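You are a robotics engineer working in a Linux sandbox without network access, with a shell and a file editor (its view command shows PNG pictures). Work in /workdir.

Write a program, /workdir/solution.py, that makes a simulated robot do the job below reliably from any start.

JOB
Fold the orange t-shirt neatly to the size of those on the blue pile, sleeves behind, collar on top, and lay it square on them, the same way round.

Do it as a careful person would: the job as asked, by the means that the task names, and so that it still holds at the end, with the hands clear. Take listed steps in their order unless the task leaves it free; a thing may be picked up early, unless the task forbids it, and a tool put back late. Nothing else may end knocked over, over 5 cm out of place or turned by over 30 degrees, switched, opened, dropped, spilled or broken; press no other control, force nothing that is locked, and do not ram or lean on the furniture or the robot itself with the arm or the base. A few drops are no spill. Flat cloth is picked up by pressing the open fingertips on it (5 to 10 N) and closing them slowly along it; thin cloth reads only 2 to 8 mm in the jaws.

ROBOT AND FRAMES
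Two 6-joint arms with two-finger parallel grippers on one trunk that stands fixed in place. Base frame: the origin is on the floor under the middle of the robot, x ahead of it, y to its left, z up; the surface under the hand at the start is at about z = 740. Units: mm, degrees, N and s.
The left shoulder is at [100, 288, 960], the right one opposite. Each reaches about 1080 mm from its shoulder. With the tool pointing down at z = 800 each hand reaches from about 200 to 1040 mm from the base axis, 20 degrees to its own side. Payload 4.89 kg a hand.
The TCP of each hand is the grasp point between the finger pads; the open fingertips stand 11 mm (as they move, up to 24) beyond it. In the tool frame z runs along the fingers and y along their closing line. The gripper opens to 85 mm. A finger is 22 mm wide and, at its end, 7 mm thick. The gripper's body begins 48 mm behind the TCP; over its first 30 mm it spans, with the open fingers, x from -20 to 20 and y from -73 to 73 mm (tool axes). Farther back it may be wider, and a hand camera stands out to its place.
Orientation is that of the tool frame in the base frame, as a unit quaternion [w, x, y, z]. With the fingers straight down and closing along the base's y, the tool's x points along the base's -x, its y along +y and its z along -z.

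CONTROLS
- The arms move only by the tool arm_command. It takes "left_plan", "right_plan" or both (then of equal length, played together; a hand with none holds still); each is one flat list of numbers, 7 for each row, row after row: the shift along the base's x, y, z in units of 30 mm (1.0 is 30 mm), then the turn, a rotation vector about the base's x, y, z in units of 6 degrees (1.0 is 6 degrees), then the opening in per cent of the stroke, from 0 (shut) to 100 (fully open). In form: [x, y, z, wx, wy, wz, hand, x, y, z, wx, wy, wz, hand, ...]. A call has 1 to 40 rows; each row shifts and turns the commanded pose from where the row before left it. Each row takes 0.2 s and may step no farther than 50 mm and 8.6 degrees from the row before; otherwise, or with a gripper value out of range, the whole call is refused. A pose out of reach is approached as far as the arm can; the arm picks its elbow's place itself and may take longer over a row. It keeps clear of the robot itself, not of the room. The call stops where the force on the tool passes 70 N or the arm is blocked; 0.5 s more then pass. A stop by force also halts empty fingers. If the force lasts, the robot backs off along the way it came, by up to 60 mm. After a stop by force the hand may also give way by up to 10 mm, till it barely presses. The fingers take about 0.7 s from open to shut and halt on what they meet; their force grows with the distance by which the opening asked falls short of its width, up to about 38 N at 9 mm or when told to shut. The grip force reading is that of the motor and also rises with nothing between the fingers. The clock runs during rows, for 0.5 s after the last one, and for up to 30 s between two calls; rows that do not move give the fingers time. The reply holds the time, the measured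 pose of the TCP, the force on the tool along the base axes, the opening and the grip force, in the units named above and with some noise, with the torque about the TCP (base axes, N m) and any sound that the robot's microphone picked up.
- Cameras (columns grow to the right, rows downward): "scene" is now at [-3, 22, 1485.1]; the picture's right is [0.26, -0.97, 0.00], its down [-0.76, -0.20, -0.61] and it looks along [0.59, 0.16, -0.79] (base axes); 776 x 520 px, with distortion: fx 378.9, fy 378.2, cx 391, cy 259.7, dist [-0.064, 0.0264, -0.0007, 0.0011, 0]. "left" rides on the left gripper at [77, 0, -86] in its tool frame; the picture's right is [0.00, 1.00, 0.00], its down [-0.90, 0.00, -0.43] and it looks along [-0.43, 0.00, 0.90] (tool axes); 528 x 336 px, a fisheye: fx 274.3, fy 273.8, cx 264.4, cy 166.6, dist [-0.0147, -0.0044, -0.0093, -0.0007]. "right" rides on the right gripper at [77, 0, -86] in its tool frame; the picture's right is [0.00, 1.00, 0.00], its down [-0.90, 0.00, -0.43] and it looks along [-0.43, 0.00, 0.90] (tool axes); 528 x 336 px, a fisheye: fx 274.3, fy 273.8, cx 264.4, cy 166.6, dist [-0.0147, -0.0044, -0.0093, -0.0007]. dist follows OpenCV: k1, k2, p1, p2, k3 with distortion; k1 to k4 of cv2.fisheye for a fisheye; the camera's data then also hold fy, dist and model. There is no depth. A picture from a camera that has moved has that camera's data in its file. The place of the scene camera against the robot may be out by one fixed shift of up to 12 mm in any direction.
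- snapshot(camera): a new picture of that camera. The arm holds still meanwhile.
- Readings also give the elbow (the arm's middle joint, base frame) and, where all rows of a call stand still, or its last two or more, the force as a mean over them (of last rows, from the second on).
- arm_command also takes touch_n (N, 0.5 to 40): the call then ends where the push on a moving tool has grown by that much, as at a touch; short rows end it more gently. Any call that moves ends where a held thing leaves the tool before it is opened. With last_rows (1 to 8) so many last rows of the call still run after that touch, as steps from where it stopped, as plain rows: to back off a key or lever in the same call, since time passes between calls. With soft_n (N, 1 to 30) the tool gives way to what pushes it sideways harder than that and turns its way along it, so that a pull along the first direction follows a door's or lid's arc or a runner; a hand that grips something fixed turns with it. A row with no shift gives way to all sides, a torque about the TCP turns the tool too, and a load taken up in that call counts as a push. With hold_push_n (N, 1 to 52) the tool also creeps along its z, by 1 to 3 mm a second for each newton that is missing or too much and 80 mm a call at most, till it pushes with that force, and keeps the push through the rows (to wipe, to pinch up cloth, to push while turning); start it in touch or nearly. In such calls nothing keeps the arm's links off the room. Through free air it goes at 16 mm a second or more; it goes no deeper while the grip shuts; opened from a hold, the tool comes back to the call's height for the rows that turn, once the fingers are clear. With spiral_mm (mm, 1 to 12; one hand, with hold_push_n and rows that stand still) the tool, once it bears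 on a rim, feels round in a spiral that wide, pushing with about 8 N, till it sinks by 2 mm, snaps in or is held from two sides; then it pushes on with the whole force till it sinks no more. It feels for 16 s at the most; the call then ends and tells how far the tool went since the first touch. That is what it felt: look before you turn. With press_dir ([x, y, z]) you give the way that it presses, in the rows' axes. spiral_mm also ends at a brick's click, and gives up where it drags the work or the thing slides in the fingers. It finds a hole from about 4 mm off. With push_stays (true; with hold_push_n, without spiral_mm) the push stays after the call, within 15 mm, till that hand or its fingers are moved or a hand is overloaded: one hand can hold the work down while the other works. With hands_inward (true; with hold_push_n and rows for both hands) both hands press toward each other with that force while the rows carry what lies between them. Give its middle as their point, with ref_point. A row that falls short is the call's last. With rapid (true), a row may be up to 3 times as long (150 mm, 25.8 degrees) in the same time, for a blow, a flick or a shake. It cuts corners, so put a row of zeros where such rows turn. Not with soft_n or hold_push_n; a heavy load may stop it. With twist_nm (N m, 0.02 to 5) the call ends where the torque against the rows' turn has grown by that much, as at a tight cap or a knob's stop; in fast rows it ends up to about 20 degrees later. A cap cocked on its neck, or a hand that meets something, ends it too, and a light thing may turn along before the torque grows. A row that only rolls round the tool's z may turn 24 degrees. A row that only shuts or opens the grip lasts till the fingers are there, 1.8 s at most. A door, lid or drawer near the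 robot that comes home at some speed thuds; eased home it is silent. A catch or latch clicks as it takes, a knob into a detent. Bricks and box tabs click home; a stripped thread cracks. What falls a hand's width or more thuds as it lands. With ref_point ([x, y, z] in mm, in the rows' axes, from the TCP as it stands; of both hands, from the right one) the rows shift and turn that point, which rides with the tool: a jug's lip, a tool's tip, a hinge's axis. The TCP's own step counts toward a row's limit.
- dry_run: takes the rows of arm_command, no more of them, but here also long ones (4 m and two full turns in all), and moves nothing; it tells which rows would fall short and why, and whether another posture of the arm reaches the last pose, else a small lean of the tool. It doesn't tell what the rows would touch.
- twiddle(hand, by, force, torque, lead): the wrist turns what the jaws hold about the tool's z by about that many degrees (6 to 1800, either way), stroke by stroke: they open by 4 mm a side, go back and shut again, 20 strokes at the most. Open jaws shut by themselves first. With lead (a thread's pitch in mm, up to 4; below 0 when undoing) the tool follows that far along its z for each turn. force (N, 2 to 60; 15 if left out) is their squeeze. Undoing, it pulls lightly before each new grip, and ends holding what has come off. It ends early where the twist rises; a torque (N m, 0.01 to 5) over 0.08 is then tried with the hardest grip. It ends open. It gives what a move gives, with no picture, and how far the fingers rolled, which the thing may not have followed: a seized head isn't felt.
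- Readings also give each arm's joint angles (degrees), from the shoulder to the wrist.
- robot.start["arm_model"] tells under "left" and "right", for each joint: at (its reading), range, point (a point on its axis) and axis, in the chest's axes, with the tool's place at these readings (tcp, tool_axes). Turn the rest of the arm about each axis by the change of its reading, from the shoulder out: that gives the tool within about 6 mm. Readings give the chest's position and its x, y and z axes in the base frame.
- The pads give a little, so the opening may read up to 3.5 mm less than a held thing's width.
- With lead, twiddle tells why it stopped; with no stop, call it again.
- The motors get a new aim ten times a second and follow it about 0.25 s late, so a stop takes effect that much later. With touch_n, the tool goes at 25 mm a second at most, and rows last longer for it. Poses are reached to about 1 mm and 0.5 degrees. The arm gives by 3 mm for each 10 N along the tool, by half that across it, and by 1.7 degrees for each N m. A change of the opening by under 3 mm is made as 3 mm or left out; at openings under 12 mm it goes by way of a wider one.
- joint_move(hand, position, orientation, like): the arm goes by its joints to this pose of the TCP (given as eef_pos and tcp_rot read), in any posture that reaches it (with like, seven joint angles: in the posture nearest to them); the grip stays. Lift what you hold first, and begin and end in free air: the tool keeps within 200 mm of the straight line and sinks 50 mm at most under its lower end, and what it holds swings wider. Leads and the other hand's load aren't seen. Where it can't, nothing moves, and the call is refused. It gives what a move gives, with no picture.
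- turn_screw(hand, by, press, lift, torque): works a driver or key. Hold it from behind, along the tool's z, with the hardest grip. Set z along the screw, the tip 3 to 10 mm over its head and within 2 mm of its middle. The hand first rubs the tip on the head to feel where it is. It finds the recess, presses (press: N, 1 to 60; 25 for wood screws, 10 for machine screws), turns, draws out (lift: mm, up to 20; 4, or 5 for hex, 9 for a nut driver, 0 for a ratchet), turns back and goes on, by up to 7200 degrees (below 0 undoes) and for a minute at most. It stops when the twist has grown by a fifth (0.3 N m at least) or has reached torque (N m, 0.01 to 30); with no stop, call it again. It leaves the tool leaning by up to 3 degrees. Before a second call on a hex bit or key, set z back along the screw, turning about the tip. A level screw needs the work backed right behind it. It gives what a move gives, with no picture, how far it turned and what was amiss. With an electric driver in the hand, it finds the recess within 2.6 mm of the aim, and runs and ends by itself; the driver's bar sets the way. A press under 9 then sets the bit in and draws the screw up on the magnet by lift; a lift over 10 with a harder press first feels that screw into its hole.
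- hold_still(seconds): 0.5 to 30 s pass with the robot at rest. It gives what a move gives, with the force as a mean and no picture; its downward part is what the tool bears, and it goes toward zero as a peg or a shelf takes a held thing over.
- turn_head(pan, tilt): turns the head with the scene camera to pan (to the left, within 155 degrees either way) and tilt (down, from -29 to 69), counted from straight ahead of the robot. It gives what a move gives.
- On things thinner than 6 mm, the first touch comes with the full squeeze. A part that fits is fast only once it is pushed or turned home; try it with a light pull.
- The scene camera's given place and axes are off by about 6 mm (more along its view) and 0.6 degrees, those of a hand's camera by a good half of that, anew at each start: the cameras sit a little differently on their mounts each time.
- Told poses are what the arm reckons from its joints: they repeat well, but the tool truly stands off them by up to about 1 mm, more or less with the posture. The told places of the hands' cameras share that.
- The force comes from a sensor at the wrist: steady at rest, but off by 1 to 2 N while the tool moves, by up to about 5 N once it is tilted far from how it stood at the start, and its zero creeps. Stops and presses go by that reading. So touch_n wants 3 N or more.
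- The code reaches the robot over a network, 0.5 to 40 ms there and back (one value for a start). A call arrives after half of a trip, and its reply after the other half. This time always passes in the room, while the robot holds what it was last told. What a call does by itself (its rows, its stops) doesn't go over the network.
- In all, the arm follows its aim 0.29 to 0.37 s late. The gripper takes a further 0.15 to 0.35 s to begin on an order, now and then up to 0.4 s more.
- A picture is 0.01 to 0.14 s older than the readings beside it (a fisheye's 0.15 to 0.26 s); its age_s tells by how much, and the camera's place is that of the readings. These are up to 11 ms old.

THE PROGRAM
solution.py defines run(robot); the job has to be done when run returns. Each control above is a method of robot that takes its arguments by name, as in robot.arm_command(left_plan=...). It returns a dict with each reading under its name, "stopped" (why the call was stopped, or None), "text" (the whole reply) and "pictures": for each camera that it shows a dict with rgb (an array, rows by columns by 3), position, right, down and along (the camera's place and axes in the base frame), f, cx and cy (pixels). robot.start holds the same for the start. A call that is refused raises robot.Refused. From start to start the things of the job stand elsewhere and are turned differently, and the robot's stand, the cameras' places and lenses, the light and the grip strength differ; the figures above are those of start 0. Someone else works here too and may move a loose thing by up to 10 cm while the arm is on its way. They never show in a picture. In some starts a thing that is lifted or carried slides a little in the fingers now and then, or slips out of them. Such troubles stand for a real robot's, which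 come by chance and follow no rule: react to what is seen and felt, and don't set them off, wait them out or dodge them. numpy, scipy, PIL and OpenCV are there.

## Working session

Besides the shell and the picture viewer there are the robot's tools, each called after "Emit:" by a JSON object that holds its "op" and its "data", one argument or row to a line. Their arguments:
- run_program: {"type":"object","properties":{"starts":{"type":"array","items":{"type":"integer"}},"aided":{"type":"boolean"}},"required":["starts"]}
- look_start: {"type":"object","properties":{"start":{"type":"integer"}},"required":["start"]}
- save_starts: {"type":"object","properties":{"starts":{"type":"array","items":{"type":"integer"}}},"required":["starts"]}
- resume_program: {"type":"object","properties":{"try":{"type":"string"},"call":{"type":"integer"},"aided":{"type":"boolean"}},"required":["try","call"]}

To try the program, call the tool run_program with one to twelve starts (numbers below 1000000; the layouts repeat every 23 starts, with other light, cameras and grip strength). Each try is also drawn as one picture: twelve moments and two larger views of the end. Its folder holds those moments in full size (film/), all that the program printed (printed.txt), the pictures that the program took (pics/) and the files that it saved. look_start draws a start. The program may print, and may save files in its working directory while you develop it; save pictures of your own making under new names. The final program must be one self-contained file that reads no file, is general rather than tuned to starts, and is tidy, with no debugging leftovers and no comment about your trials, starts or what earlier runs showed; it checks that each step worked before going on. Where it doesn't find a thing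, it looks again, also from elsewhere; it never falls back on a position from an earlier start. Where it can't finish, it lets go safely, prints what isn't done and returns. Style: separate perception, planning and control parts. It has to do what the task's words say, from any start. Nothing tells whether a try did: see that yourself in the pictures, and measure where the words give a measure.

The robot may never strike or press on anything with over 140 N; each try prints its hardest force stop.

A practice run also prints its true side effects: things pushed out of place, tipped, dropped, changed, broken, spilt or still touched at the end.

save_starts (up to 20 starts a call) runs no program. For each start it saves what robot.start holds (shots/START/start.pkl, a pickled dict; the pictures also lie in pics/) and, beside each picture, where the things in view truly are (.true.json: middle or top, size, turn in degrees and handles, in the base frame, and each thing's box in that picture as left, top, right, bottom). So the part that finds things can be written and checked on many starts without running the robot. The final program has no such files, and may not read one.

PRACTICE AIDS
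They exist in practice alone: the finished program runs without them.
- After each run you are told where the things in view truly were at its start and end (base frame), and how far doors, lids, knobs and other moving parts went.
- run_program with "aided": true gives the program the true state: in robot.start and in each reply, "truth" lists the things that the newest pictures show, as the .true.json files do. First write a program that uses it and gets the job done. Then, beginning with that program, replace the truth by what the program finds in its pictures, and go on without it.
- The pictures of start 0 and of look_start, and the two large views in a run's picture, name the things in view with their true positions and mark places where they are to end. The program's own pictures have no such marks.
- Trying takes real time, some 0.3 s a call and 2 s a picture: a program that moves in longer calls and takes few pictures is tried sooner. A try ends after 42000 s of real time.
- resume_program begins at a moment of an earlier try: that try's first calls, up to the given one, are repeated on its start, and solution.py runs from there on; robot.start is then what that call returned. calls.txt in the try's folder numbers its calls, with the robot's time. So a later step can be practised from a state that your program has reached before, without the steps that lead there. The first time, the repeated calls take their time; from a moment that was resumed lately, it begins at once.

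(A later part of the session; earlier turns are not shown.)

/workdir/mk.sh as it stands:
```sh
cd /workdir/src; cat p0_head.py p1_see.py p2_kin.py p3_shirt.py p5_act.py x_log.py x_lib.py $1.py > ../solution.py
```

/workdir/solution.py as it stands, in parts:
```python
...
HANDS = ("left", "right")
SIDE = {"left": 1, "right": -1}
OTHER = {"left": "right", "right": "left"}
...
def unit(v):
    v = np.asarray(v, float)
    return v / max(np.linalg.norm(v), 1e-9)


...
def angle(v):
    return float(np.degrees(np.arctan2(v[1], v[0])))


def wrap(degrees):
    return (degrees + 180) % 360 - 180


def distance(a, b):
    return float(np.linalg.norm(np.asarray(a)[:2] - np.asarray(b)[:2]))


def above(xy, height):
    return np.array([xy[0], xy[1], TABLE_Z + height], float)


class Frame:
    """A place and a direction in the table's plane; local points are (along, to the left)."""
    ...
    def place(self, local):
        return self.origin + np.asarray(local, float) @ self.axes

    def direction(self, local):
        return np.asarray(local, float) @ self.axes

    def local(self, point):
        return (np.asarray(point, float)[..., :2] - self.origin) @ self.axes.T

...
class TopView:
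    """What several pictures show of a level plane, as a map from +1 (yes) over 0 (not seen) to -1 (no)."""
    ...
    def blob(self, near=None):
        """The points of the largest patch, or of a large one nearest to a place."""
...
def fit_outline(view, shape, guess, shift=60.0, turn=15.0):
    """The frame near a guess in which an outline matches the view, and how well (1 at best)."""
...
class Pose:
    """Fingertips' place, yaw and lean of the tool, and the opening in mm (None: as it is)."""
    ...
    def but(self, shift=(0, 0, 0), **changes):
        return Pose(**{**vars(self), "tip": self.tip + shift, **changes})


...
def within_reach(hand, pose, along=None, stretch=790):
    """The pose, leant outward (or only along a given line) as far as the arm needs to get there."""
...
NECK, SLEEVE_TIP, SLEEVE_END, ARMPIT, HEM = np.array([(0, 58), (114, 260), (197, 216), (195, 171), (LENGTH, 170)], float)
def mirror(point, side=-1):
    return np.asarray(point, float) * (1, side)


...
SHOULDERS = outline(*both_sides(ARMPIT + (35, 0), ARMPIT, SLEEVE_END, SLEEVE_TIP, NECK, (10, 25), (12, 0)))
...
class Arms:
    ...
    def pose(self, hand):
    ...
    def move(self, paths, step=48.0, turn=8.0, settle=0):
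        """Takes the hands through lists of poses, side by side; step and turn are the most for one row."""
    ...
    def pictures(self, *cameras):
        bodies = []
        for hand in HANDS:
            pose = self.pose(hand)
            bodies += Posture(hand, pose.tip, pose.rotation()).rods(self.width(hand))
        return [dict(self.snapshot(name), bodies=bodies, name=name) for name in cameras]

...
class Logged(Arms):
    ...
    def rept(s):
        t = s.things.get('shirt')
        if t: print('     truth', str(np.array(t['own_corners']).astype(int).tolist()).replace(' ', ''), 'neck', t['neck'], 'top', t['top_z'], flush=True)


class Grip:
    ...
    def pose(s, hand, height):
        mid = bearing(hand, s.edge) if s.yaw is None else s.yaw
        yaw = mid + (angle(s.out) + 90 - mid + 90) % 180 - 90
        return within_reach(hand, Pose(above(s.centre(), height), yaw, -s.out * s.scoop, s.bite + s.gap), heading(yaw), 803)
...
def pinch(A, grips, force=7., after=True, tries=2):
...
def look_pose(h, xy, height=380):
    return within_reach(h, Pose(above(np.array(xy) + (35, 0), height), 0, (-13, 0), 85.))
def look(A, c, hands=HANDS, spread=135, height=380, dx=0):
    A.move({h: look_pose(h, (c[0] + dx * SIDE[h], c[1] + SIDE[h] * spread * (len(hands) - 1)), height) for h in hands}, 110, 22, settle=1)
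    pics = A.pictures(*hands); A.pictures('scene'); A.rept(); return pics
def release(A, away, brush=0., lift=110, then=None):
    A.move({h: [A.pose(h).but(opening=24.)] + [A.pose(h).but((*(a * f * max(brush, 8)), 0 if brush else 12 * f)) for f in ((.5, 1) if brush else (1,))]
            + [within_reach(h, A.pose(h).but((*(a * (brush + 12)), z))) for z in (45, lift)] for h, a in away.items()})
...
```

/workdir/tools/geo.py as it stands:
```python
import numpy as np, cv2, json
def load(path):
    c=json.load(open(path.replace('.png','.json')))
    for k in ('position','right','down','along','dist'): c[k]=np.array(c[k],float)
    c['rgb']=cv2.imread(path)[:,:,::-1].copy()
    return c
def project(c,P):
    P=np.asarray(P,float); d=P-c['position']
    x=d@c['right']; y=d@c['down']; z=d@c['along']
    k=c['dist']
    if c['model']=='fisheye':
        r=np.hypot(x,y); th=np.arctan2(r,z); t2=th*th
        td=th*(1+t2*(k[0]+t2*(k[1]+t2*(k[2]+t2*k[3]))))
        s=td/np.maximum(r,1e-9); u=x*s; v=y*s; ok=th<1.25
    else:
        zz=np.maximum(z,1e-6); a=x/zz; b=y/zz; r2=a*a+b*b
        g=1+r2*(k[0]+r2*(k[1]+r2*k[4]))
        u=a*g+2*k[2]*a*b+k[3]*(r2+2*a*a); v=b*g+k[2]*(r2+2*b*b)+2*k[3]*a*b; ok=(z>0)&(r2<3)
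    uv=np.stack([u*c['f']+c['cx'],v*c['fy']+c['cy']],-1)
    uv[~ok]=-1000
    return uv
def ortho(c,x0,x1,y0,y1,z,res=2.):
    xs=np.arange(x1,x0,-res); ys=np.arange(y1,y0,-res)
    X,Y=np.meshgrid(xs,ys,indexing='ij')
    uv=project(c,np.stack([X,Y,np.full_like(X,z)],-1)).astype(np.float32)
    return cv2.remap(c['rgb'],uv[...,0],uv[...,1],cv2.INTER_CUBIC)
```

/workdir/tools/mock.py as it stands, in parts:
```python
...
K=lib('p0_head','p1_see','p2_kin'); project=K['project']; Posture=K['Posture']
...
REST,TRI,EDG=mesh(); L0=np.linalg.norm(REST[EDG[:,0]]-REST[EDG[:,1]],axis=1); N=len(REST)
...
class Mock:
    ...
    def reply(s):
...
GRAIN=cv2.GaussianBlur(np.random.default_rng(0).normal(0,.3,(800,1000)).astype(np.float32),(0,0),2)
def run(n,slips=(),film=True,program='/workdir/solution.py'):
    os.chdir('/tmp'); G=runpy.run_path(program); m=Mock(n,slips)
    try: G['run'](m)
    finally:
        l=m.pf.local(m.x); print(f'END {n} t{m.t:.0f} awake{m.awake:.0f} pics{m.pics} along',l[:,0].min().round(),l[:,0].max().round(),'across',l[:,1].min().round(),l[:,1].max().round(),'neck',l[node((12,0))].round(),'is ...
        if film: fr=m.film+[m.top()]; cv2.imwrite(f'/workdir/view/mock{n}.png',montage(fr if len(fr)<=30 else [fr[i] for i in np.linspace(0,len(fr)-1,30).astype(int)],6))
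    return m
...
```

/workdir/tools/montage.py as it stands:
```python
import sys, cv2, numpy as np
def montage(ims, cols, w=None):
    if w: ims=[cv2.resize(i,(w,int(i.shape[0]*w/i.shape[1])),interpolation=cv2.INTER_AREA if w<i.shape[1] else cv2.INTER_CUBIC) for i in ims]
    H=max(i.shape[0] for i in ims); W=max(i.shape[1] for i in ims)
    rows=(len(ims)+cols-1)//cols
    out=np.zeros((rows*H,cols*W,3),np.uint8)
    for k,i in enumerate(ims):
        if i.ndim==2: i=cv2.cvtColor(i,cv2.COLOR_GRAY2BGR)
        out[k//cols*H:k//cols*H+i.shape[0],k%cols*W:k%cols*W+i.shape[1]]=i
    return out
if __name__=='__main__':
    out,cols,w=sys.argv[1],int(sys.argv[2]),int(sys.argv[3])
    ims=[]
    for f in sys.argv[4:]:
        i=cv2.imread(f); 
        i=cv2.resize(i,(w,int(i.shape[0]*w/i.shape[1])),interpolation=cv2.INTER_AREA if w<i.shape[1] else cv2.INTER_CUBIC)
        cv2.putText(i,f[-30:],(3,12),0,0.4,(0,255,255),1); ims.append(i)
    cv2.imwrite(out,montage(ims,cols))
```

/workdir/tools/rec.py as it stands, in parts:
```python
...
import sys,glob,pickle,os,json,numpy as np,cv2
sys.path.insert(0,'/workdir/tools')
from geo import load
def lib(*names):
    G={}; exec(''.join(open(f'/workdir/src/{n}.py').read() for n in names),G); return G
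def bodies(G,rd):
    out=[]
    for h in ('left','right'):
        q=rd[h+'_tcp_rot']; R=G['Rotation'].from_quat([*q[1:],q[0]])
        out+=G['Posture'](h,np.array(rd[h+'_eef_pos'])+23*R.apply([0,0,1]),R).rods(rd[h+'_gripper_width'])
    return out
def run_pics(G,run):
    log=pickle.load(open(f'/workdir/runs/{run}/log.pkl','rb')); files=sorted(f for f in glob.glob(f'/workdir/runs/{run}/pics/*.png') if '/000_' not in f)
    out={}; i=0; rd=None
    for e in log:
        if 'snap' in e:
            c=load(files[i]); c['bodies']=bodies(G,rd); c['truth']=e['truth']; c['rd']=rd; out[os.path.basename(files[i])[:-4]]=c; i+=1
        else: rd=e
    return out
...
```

View /workdir/view/a.png

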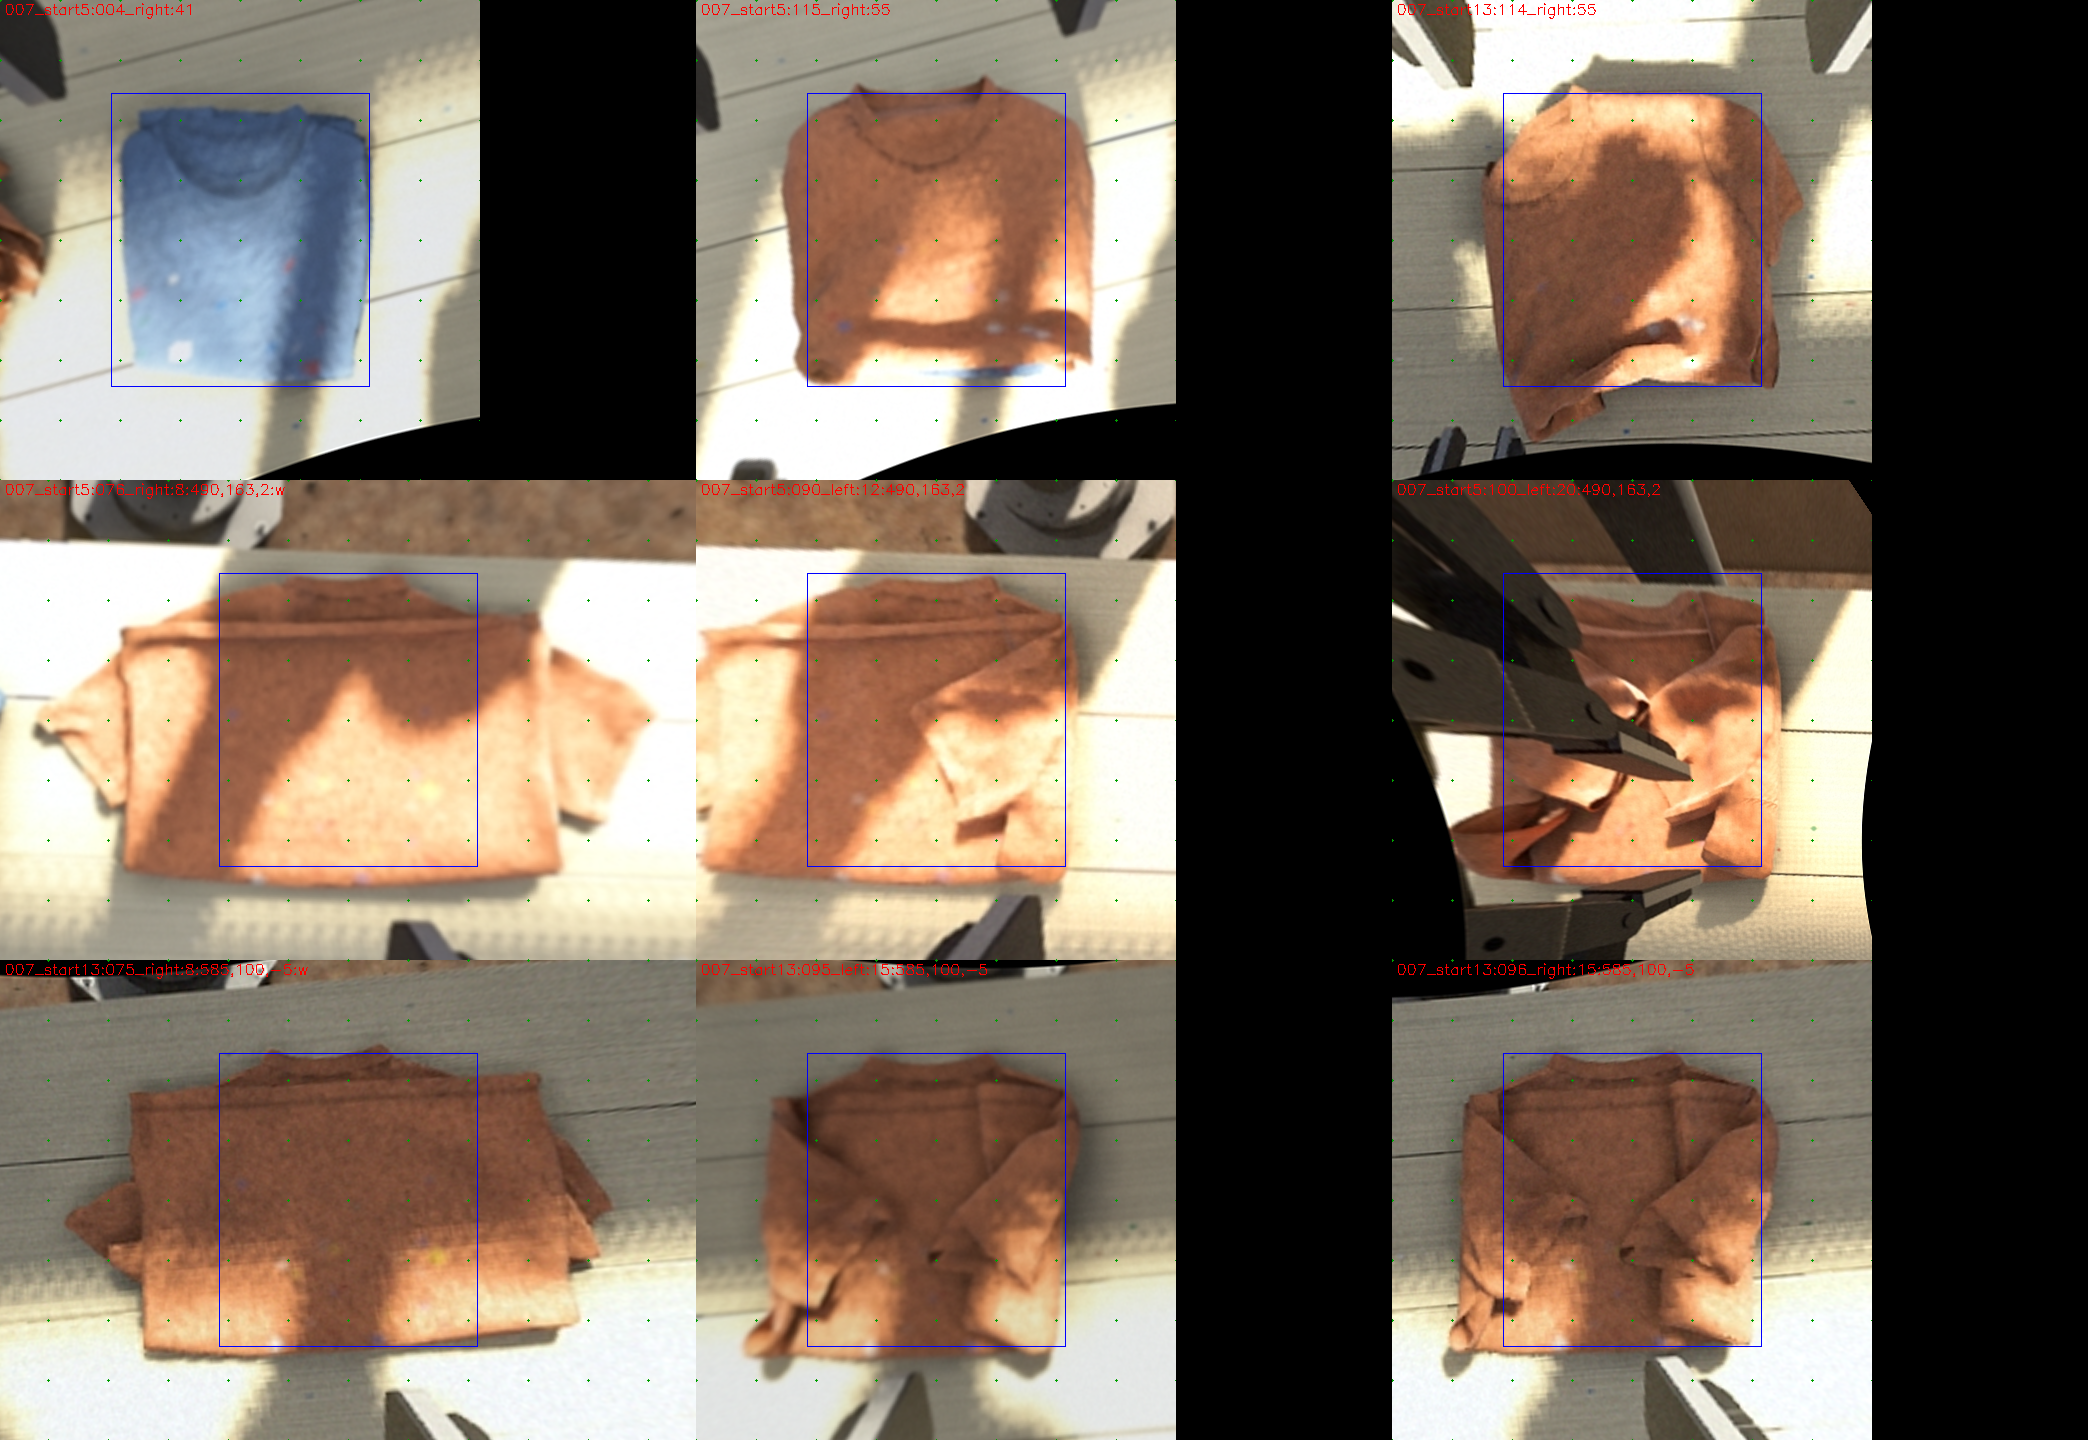

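```bash
cd /workdir && python - <<'E'
import cv2,sys,numpy as np
sys.path.insert(0,'tools')
from montage import montage
def crop(f,x0,y0,x1,y1,w=660):
    i=cv2.imread('runs/'+f)[y0:y1,x0:x1]; i=cv2.resize(i,(w,int(w*i.shape[0]/i.shape[1])),interpolation=cv2.INTER_CUBIC); cv2.putText(i,f,(4,14),0,.5,(0,255,255)); return i
a='007_start5/pics/'
ims=[crop(a+'105_left.png',0,0,528,336),crop(a+'106_right.png',0,0,528,336),crop(a+'108_scene.png',420,160,600,275),crop(a+'110_right.png',0,0,528,336),crop(a+'112_scene.png',400,240,600,367),crop(a+'116_scene.png',400,240,600,367)]
b='007_start13/pics/'
ims+=[crop(b+'103_left.png',0,0,528,336),crop(b+'104_right.png',0,0,528,336),crop(b+'107_scene.png',450,130,630,245)]
H=max(i.shape[0] for i in ims); cv2.imwrite('view/a.png',montage([cv2.copyMakeBorder(i,0,H-i.shape[0],0,0,0) for i in ims],3))
E
```

```text
(no output)
```

View /workdir/view/a.png

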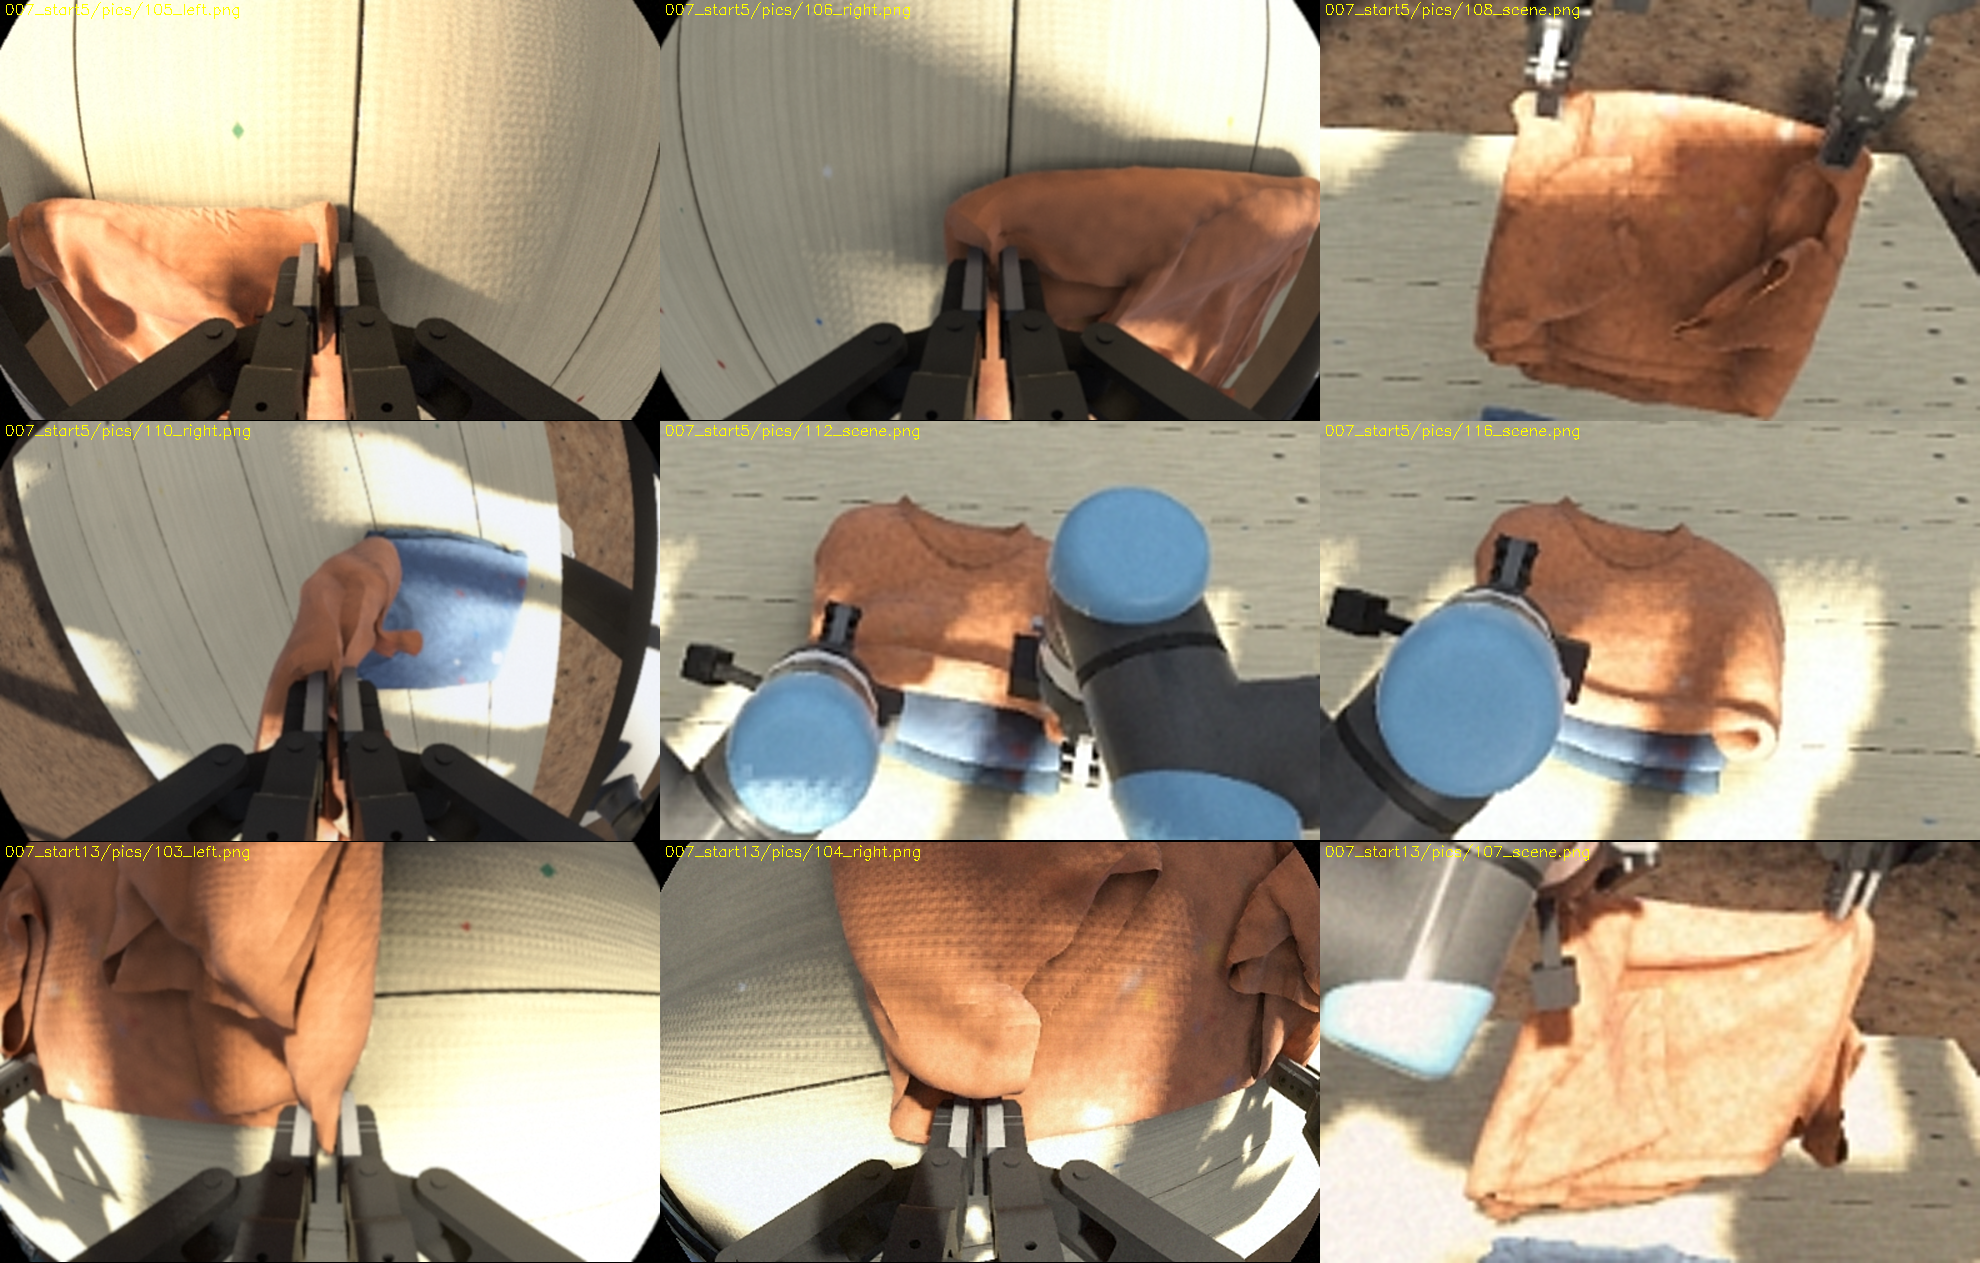

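```bash
cd /workdir && python - <<'E'
import pickle
L=pickle.load(open('runs/007_start5/log.pkl','rb'))
for i in (80,82,83): print(i+1,L[i].get('text','')[:1100],'\n')
E
sed -n '60,72p' runs/007_start5/calls.txt | cut -c1-160;  sed -n '60,70p' runs/007_start13/calls.txt | cut -c1-160
```

```text
81 time_s: 89.5
left_eef_pos: [510.9, 434.6, 1092.1]
left_tcp_rot: [-0.112, -0.001, 0.994, 0.001]
left_wrist_force: [-0.7, -0.1, -1.1]
left_moment: [0.03, -0.08, -0.02]
left_gripper_width: 85.1
left_grasp_force: 0.0
left_joint angles: [-17.0, -0.1, 0.0, 95.3, 82.8, 93.9, -16.5]
left_elbow: [60.9, 413.0, 1384.9]
right_eef_pos: [506.6, 165.1, 781.9]
right_tcp_rot: [-0.009, 0.214, 0.937, -0.275]
right_wrist_force: [0.5, -1.3, 2.2]
right_moment: [0.33, 0.02, -0.02]
right_gripper_width: 3.3
right_grasp_force: 30.4
right_joint angles: [46.9, 63.8, 0.0, 42.8, 78.0, 104.5, 76.4]
right_elbow: [314.9, -136.0, 1146.9]
right joints allow a turn about the tool's z of: [90.0, -250.0]
chest position: [-0.1, 0.0, 960.0]
chest axes: [[1.0, 0.0001, 0.0], [-0.0001, 1.0, 0.0], [0.0, 0.0, 1.0]]
head pan, tilt: [4.0, 44.9] 

83 time_s: 92.1
left_eef_pos: [511.3, 434.0, 1092.0]
left_tcp_rot: [-0.113, -0.001, 0.994, 0.001]
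left_wrist_force: [-0.3, 0.2, -1.1]
left_moment: [-0.03, -0.03, 0.03]
left_gripper_width: 85.1
left_grasp_force: 0.1
left_joint angles: [-16.9, 0.0, 0.0, 95.3, 82.8, 93.9, -16.4]
left_elbow: [62.0, 413.1, 1385.0]
right_eef_pos: [526.9, 210.0, 862.1]
right_tcp_rot: [0.039, 0.217, 0.952, -0.213]
right_wrist_force: [1.1, -0.6, 1.3]
right_moment: [0.17, 0.13, -0.07]
right_gripper_width: 24.4
right_grasp_force: 0.0
right_joint angles: [48.4, 62.4, 0.0, 33.7, 76.2, 105.5, 76.8]
right_elbow: [305.1, -134.0, 1157.0]
right hand out of reach, approached as far as the arm can: row 7 (row 7: the arm would meet the other arm; short by 31.0 mm and 0.0 degrees)
right joints allow a turn about the tool's z of: [90.0, -250.0]
chest position: [-0.1, -0.1, 960.0]
chest axes: [[1.0, 0.0, 0.0], [0.0, 1.0, 0.0], [0.0, 0.0, 1.0]]
head pan, tilt: [4.0, 44.9] 

84 time_s: 93.7
left_eef_pos: [511.7, 430.2, 1091.1]
left_tcp_rot: [-0.113, -0.001, 0.994, 0.001]
left_wrist_force: [-0.4, 0.5, -0.8]
left_moment: [-0.05, -0.04, 0.04]
left_gripper_width: 85.1
left_grasp_force: 0.0
left_joint angles: [-16.4, 0.0, 0.0, 95.4, 83.0, 93.8, -16.0]
left_elbow: [62.0, 413.1, 1385.0]
left hand out of reach, approached as far as the arm can: row 1 (row 1: the arm would meet the other arm; short by 43.0 mm and 0.0 degrees)
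right_eef_pos: [526.5, 202.6, 869.0]
right_tcp_rot: [0.032, 0.21, 0.955, -0.207]
right_wrist_force: [1.1, -0.6, 1.1]
right_moment: [0.17, 0.14, -0.06]
right_gripper_width: 85.1
right_grasp_force: 0.0
right_joint angles: [47.8, 60.2, 0.0, 37.0, 77.8, 104.8, 75.1]
right_elbow: [302.0, -141.9, 1171.1]
right hand out of reach, approached as far as the arm can: row 1 (row 1: the arm would meet the other arm; short by 75.0 mm and 12.0 degrees)
left joints allow a turn about the tool's z of: [150.0, -190.0]
right joints allow a turn about the tool's z of: [100.0, -250.0]
chest position: [-0.1, -0.1, 960.0]
chest axes: [[1.0, 0.0, 0.0], [0.0, 1.0, 0.0] 

60 70.1 s snapshot
61 70.2 s snapshot
62 70.3 s snapshot
63 72.0 s arm_command
64 74.2 s arm_command
65 76.3 s arm_command
66 76.4 s snapshot
67 76.4 s snapshot
68 76.5 s snapshot
69 78.1 s arm_command
70 78.2 s snapshot
71 78.2 s snapshot
72 79.7 s arm_command
60 69.7 s snapshot
61 69.8 s snapshot
62 71.5 s arm_command
63 73.8 s arm_command
64 75.3 s arm_command
65 75.3 s snapshot
66 75.3 s snapshot
67 75.3 s snapshot
68 76.9 s arm_command
69 76.9 s snapshot
70 77.0 s snapshot
```

```bash
cd /workdir && cat > /tmp/g.py <<'E'
import sys,pickle,numpy as np,glob
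sys.path.insert(0,'/workdir/tools')
from rec import *
G=lib('p0_head','p1_see','p2_kin')
names='upper elbow fore w1 w2 hand body cam f1 k1 f2 k2'.split()
for run in sorted(glob.glob('/workdir/runs/00[5-7]*')):
    L=pickle.load(open(run+'/log.pkl','rb'))
    for i,e in enumerate(L):
        if 'snap' in e or 'left_tcp_rot' not in e: continue
        b=bodies(G,e); B=[np.array([[*c,r,k] for k,(a,bb,r) in enumerate(x) for c in np.linspace(a,bb,12)]) for x in (b[:12],b[12:])]
        d=np.linalg.norm(B[0][:,None,:3]-B[1][None,:,:3],axis=2)-B[0][:,None,3]-B[1][None,:,3]; a,c=np.unravel_index(d.argmin(),d.shape)
        short='out of reach' in e.get('text','')
        if d.min()<60 or short: print(run[-12:],i+1,round(d.min()),names[int(B[0][a,4])],names[int(B[1][c,4])],[l[l.index('('):] for l in e['text'].split('\n') if 'out of reach' in l])
E
python /tmp/g.py
```

```text
/006_start13 94 27 k2 k1 []
/006_start13 96 27 k2 k1 []
s/006_start5 79 42 k2 w2 []
s/006_start5 84 53 w2 w2 []
s/006_start5 87 55 w2 w2 []
s/006_start5 88 53 w2 w2 []
s/006_start5 95 47 w2 w2 []
s/006_start5 97 50 w2 w2 []
/007_start13 98 28 k2 k1 []
/007_start13 100 28 k2 k1 []
s/007_start5 83 -1 k2 w2 ['(row 7: the arm would meet the other arm; short by 31.0 mm and 0.0 degrees)']
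s/007_start5 84 2 k2 w2 ['(row 1: the arm would meet the other arm; short by 43.0 mm and 0.0 degrees)', '(row 1: the arm would meet the other arm; short by 75.0 mm and 12.0 degrees)']
s/007_start5 88 54 w2 w2 []
```

```bash
cd /workdir && cat > src/r1.py <<'E'
def fold_side(A, h, S, side, g, material, UF, zend, brush=40, arc=0.62):
    a = A.pose(h); out = S.axes @ g.out; out2 = S.direction(out * (1, -1))
    b = above(S.place((material[0], side * (2 * UF + 17 - material[1]))), zend); r = distance(a.tip, b) / 2
    yaw = a.yaw + (angle(out2) - angle(g.out) + 90) % 180 - 90
    path = []
    for t in np.linspace(0, np.pi, 7)[1:]:
        f = (1 - np.cos(t)) / 2
        path.append(within_reach(h, Pose(a.tip + (b - a.tip) * f + [0, 0, arc * r * np.sin(t)], a.yaw + (yaw - a.yaw) * t / np.pi, a.lean * (1 - f)), None, 770))
    A.move({h: path}, 60, 20); A.pictures(h, 'scene')
    release(A, {h: out2}, brush)
def sides(A, S, table, UF=90, part=0.55):
    v = TopView(A.pictures('left', 'right'), table)
    S, s = fit_outline(v, SHOULDERS, S, 30, 8); print('half', S.origin, S.turn, s)
    grips = {}
    t = unit(SLEEVE_END - SLEEVE_TIP); n = np.array([-t[1], t[0]]); cuff = SLEEVE_TIP + (SLEEVE_END - SLEEVE_TIP) * part
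    for h in HANDS: grips[h] = Grip(S.place(mirror(cuff, SIDE[h])), S.direction(mirror(n, SIDE[h])))
    pinch(A, grips, after=False)
    fold_side(A, 'left', S, 1, grips['left'], cuff - 24 * n, UF, 16)
    A.move(dict(left=look_pose('left', S.place((120, 300)), 300)), 110, 22)
    fold_side(A, 'right', S, -1, grips['right'], cuff - 24 * n, UF, 22)
    pics = look(A, S.place((120, 0)), height=280)
    pts = S.local(TopView(pics, table, height=10).blob()); lo, hi = np.percentile(pts, 1.5, axis=0), np.percentile(pts, 98.5, axis=0); print('package', lo, hi)
    return S, lo, hi
def one_hand(A, h, S, length, mid, F, tilt=45, bite=30):
    g = Grip(S.place((length, mid)), S.axes[0], bite, 14, scoop=9, height=8, yaw=90 * -SIDE[h])
    A.move({OTHER[h]: look_pose(OTHER[h], S.place((120, 350)), 300)}, 110, 22)
    pinch(A, {h: g})
    a = A.pose(h); l = length - bite; s0 = -length / 2; end = s0 + l; yaw = a.yaw + wrap(F.turn + 180 - S.turn)
    def at(s, z, f): return within_reach(h, Pose(above(F.place((s, 0)), 41 + z), yaw, -F.axes[0] * tilt * f))
    A.move({h: [a.but(tip=above(S.place((length - 90, mid)), 150)), a.but(tip=above(S.place((60, mid)), 270)), at(s0 - 20, length + 30, 0)]}, 80, 16, settle=1)
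    A.pictures(h, 'scene'); A.rept()
    A.move({h: [at(s0 - 5, l - 5, .2), at(s0 + .4 * l, .68 * l, .5), at(end - 35, 60, .9), at(end + 4, 20, 1)]}, 40); A.pictures(h, 'scene'); A.rept()
    release(A, {h: F.axes[0]}, 30)
    look(A, F.origin, [h], height=300)
def run(robot):
    A = Logged(robot); table = (355, 1150, -690, 690); pile = Frame((562, -233), -195)
    S, lo, hi = sides(A, Frame((365, 155), 2), table)
    one_hand(A, 'right', S, hi[0] + 3, (lo[1] + hi[1]) / 2, pile)
E
sh mk.sh r1 && cat > tools/resume_mock.py <<'E'
"""resume_mock.py RUN CALL: smoke test of solution.py in the mock, arms placed as in that call; the cloth half folded at x,y"""
import sys,pickle,runpy,os,numpy as np
sys.path.insert(0,'/workdir/tools')
import mock as M
run,call=sys.argv[1],int(sys.argv[2]); x,y,t=map(float,sys.argv[3].split(','))
e=pickle.load(open(f'/workdir/runs/{run}/log.pkl','rb'))[call-1]; m=M.Mock(int(run.split('start')[1]))
for h in m.p: q=e[h+'_tcp_rot']; m.p[h]=np.array(e[h+'_eef_pos']); m.R[h]=M.Rot.from_quat([*q[1:],q[0]])
q=M.REST.copy(); q[:,0]=np.where(q[:,0]>245,490-q[:,0],q[:,0]); m.x[:,:2]=M.K['Frame']((x,y),t).place(q); m.x[:,2]=742; m.soft=.3; m.start=m.reply()
os.chdir('/tmp'); runpy.run_path('/workdir/solution.py')['run'](m); print('issues',m.issues)
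E
python tools/resume_mock.py 007_start5 65 365,155,2 | cut -c1-150
```

```text
half [366.00637624 155.40787573] 2.027024391262369 0.7573577761650085
#3 pinch t1.3 W0  | [514,389,825] F[0.0,0.0,0.0] w30.999999999999996 | [530,-67,825] F[0.0,0.0,0.0] w30.999999999999996
     refine [517. 397.] [-0. -1.]
     refine [534. -75.] [-1.  2.]
#6 pinch t2.4 W0  | [513,388,742] F[0.0,0.0,5.0] w30.999999999999996 | [529,-66,742] F[0.0,0.0,5.0] w30.999999999999996
     press {'left': np.float64(5.0), 'right': np.float64(5.0)}
#7 pinch t4.5 W0  | [513,388,741] F[0.0,-0.9,6.5] w4.4 | [529,-66,741] F[-0.0,0.9,6.5] w4.4
#8 fold_side t6.6 W0  | [515,143,756] F[0.0,0.0,0.0] w4.4 | [529,-66,741] F[0.0,0.0,6.5] w4.4
#11 release t8.8 W1  | [541,98,866] F[0.0,0.0,0.0] w24.0 | [529,-66,741] F[0.0,0.0,6.5] w4.4
#12 sides t10.1 W1  | [510,460,1040] F[0.0,0.0,0.0] w85.0 | [529,-66,741] F[0.0,0.0,6.5] w4.4
#13 fold_side t12.2 W1  | [510,460,1040] F[0.0,0.0,0.0] w85.0 | [514,178,762] F[0.0,0.0,0.0] w4.4
#16 release t14.4 W1  | [510,460,1040] F[0.0,0.0,0.0] w85.0 | [536,225,872] F[0.0,0.0,0.0] w24.0
#17 look t15.7 W1  | [521,295,1020] F[0.0,0.0,0.0] w85.0 | [521,25,1020] F[0.0,0.0,0.0] w85.0
     truth [[400,-13,742],[388,325,742],[513,212,742],[507,148,742]] neck [363.0, 156.0, 742.0] top 773.0
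package [   0.16468548 -159.37841415] [233.98302077 159.32498096]
#21 one_hand t16.6 W1  | [509,509,1040] F[0.0,0.0,0.0] w85.0 | [521,25,1020] F[0.0,0.0,0.0] w85.0
#22 pinch t18.3 W1  | [509,509,1040] F[0.0,0.0,0.0] w85.0 | [595,163,825] F[0.0,0.0,0.0] w44.0
     refine [603. 164.] [3. 0.]
#24 pinch t19.4 W1  | [509,509,1040] F[0.0,0.0,0.0] w85.0 | [598,164,746] F[0.0,0.0,0.0] w44.0
     press {'right': np.float64(0.0)}
#25 pinch t21.5 W1  | [509,509,1040] F[0.0,0.0,0.0] w85.0 | [598,164,744] F[0.0,0.0,0.0] w4.4
#27 one_hand t24.6 W1  | [509,509,1040] F[0.0,0.0,0.0] w85.0 | [696,-269,1048] F[0.0,0.0,0.0] w4.4
     truth [[677,-230,786],[698,-252,756],[689,-254,928],[699,-281,929]] neck [684.0, -308.0, 786.0] top 1048.0
#30 one_hand t27.3 W1  | [509,509,1040] F[0.0,0.0,0.0] w85.0 | [473,-209,801] F[0.0,0.0,0.0] w4.4
     truth [[679,-298,764],[652,-289,783],[572,-234,788],[572,-223,801]] neck [663.0, -240.0, 783.0] top 814.0
#33 release t29.7 W2  | [509,509,1040] F[0.0,0.0,0.0] w85.0 | [432,-198,911] F[0.0,0.0,0.0] w24.0
#34 look t31.8 W2  | [509,509,1040] F[0.0,0.0,0.0] w85.0 | [597,-233,1040] F[0.0,0.0,0.0] w85.0
     truth [[679,-298,763],[652,-289,783],[579,-235,792],[580,-225,806]] neck [663.0, -240.0, 783.0] top 814.0
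issues []
```

Emit:
{"op": "resume_program", "data": {
  "try": "007_start5",
  "call": 65,
  "aided": true
}}

```text
start 5: the program ran to its end; ended at 116 s after 36 calls; force stops 0; side effects: none; picture: runs/008_start5/film.png
truly, at the start (base frame, mm): orange t-shirt middle [620.0, 49.0, 770.0], its own corners (two of the hem, then the upper outer ends) [[550.0, 91.0, 742.0], [601.0, 25.0, 745.0], [584.0, -30.0, 741.0], [591.0, 150.0, 741.0]], the middle of its top edge [708.0, -2.0, 749.0], 18% lying open; folded t-shirt middle [562.0, -233.0, 771.0], turned -105.0 degrees; folded t-shirt middle [558.0, -244.0, 750.0], turned -107.0 degrees
truly, at the end (base frame, mm): orange t-shirt middle [598.0, -253.0, 797.0], its own corners (two of the hem, then the upper outer ends) [[706.0, -269.0, 787.0], [677.0, -338.0, 779.0], [679.0, -313.0, 754.0], [710.0, -182.0, 759.0]], the middle of its top edge [684.0, -259.0, 774.0], 26% lying open; folded t-shirt middle [562.0, -233.0, 771.0], turned -105.0 degrees; folded t-shirt middle [558.0, -244.0, 750.0], turned -107.0 degrees
3308181 162.10721919] 1.8591967926992465 0.5406212210655212
#3 pinch t78.1 W895  | [509,395,826] F[0.4,0.0,0.3] w31.2 | [524,-61,826] F[-0.4,0.0,-0.1] w31.2
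     refine [513. 403.] [-1. -3.]
     refine [528. -68.] [-6. 10.]
#6 pinch t79.5 W906  | [508,393,743] F[-1.0,1.1,4.4] w31.2 | [518,-51,743] F[-0.1,-0.5,4.6] w31.2
     press {'left': np.float64(4.1), 'right': np.float64(4.7)}
#7 pinch t85.2 W1013  | [508,393,743] F[-0.2,0.2,7.3] w2.9 | [519,-50,743] F[-0.8,-0.5,7.0] w4.8
#8 fold_side t87.6 W1054  | [509,150,754] F[-0.1,0.1,1.1] w2.9 | [519,-50,743] F[-1.4,0.4,7.2] w4.8
#11 release t90.0 W1097  | [535,105,863] F[0.0,0.5,-0.3] w23.5 | [519,-50,743] F[-1.1,-0.6,7.5] w4.8
#12 sides t91.6 W1123  | [506,466,1039] F[-0.5,-0.4,-0.9] w85.1 | [519,-50,743] F[0.0,-0.4,7.0] w4.8
#13 fold_side t93.7 W1159  | [506,466,1040] F[0.0,-0.1,-1.1] w85.1 | [507,184,760] F[0.0,-0.3,0.2] w4.4
#16 release t96.3 W1197  | [506,466,1040] F[0.0,0.1,-1.1] w85.1 | [531,230,869] F[0.4,0.3,-0.7] w24.4
#17 look t97.9 W1202  | [516,301,1020] F[-0.8,0.3,-0.4] w85.1 | [516,31,1020] F[-0.4,0.2,-0.2] w85.1
     truth [[399,212,764],[429,76,761],[480,211,772],[487,139,756]] neck [375.0, 154.0, 742.0] top 780.0
package [  18.24885091 -100.34126446] [263.39265273 102.05882227]
#21 one_hand t99.3 W1207  | [504,515,1040] F[-0.8,0.3,0.3] w85.1 | [516,32,1021] F[-0.3,0.0,-0.6] w85.1
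#22 pinch t101.2 W1209  | [504,516,1040] F[-0.1,0.3,-0.3] w85.1 | [618,171,824] F[-0.3,-0.3,0.0] w44.4
     refine [627. 172.] [2. 0.]
#24 pinch t102.6 W1216  | [504,516,1040] F[-0.1,0.3,-0.2] w85.1 | [622,171,746] F[-0.3,-0.5,-0.3] w44.4
     press {'right': np.float64(-0.3)}
#25 pinch t104.2 W1235  | [504,516,1040] F[0.0,0.2,-0.2] w85.1 | [622,172,747] F[-0.4,-0.2,3.0] w3.3
#27 one_hand t107.8 W1283  | [504,516,1040] F[-0.5,0.4,-0.5] w85.1 | [709,-274,1076] F[0.2,0.4,-1.2] w2.9
     truth [[719,-214,810],[684,-290,812],[610,-272,800],[669,-152,819]] neck [614.0, -240.0, 840.0] top 1084.0
#30 one_hand t111.0 W1329  | [504,516,1040] F[-0.2,0.2,-0.9] w85.1 | [459,-204,801] F[1.3,-0.5,1.6] w2.9
     truth [[704,-269,790],[677,-338,782],[679,-312,754],[710,-182,762]] neck [684.0, -258.0, 775.0] top 831.0
#33 release t113.5 W1353  | [504,516,1040] F[0.0,0.1,-0.5] w85.1 | [418,-194,910] F[0.8,-0.2,1.3] w23.5
#34 look t115.8 W1356  | [504,516,1040] F[-0.2,-0.1,-0.7] w85.1 | [597,-233,1041] F[-0.5,0.3,-0.7] w85.1
     truth [[706,-269,787],[677,-338,779],[679,-313,754],[710,-182,759]] neck [684.0, -259.0, 774.0] top 831.0
```

```bash
cd /workdir; ls runs/008_start5/pics | grep png | tr '\n' ' '
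```

```text
079_left.png 080_right.png 082_left.png 083_right.png 089_left.png 090_scene.png 095_right.png 096_scene.png 099_left.png 100_right.png 101_scene.png 104_right.png 108_right.png 110_right.png 111_scene.png 113_right.png 114_scene.png 117_right.png 118_scene.png 
```

```bash
cd /workdir && python tools/top.py view/t.png 3 008_start5:099_left:18:490,163,2 008_start5:100_right:18:490,163,2 008_start5:117_right:60 && python - <<'E'
import cv2,sys,numpy as np
sys.path.insert(0,'tools')
from montage import montage
def crop(f,x0,y0,x1,y1,w=480):
    i=cv2.imread('runs/'+f)[y0:y1,x0:x1]; i=cv2.resize(i,(w,int(w*i.shape[0]/i.shape[1])),interpolation=cv2.INTER_CUBIC); cv2.putText(i,f,(4,14),0,.5,(0,255,255)); return i
a='008_start5/pics/'
ims=[crop(a+'104_right.png',0,0,528,336),crop(a+'108_right.png',0,0,528,336),crop(a+'110_right.png',0,0,528,336),crop(a+'111_scene.png',400,140,640,293),crop(a+'113_right.png',0,0,528,336),crop(a+'118_scene.png',400,240,600,367)]
H=max(i.shape[0] for i in ims); m=montage([cv2.copyMakeBorder(i,0,H-i.shape[0],0,0,0) for i in ims],3); t=cv2.imread('view/t.png'); cv2.imwrite('view/a.png',np.vstack([t[:,:m.shape[1]],m]))
E
```

```text
(no output)
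```

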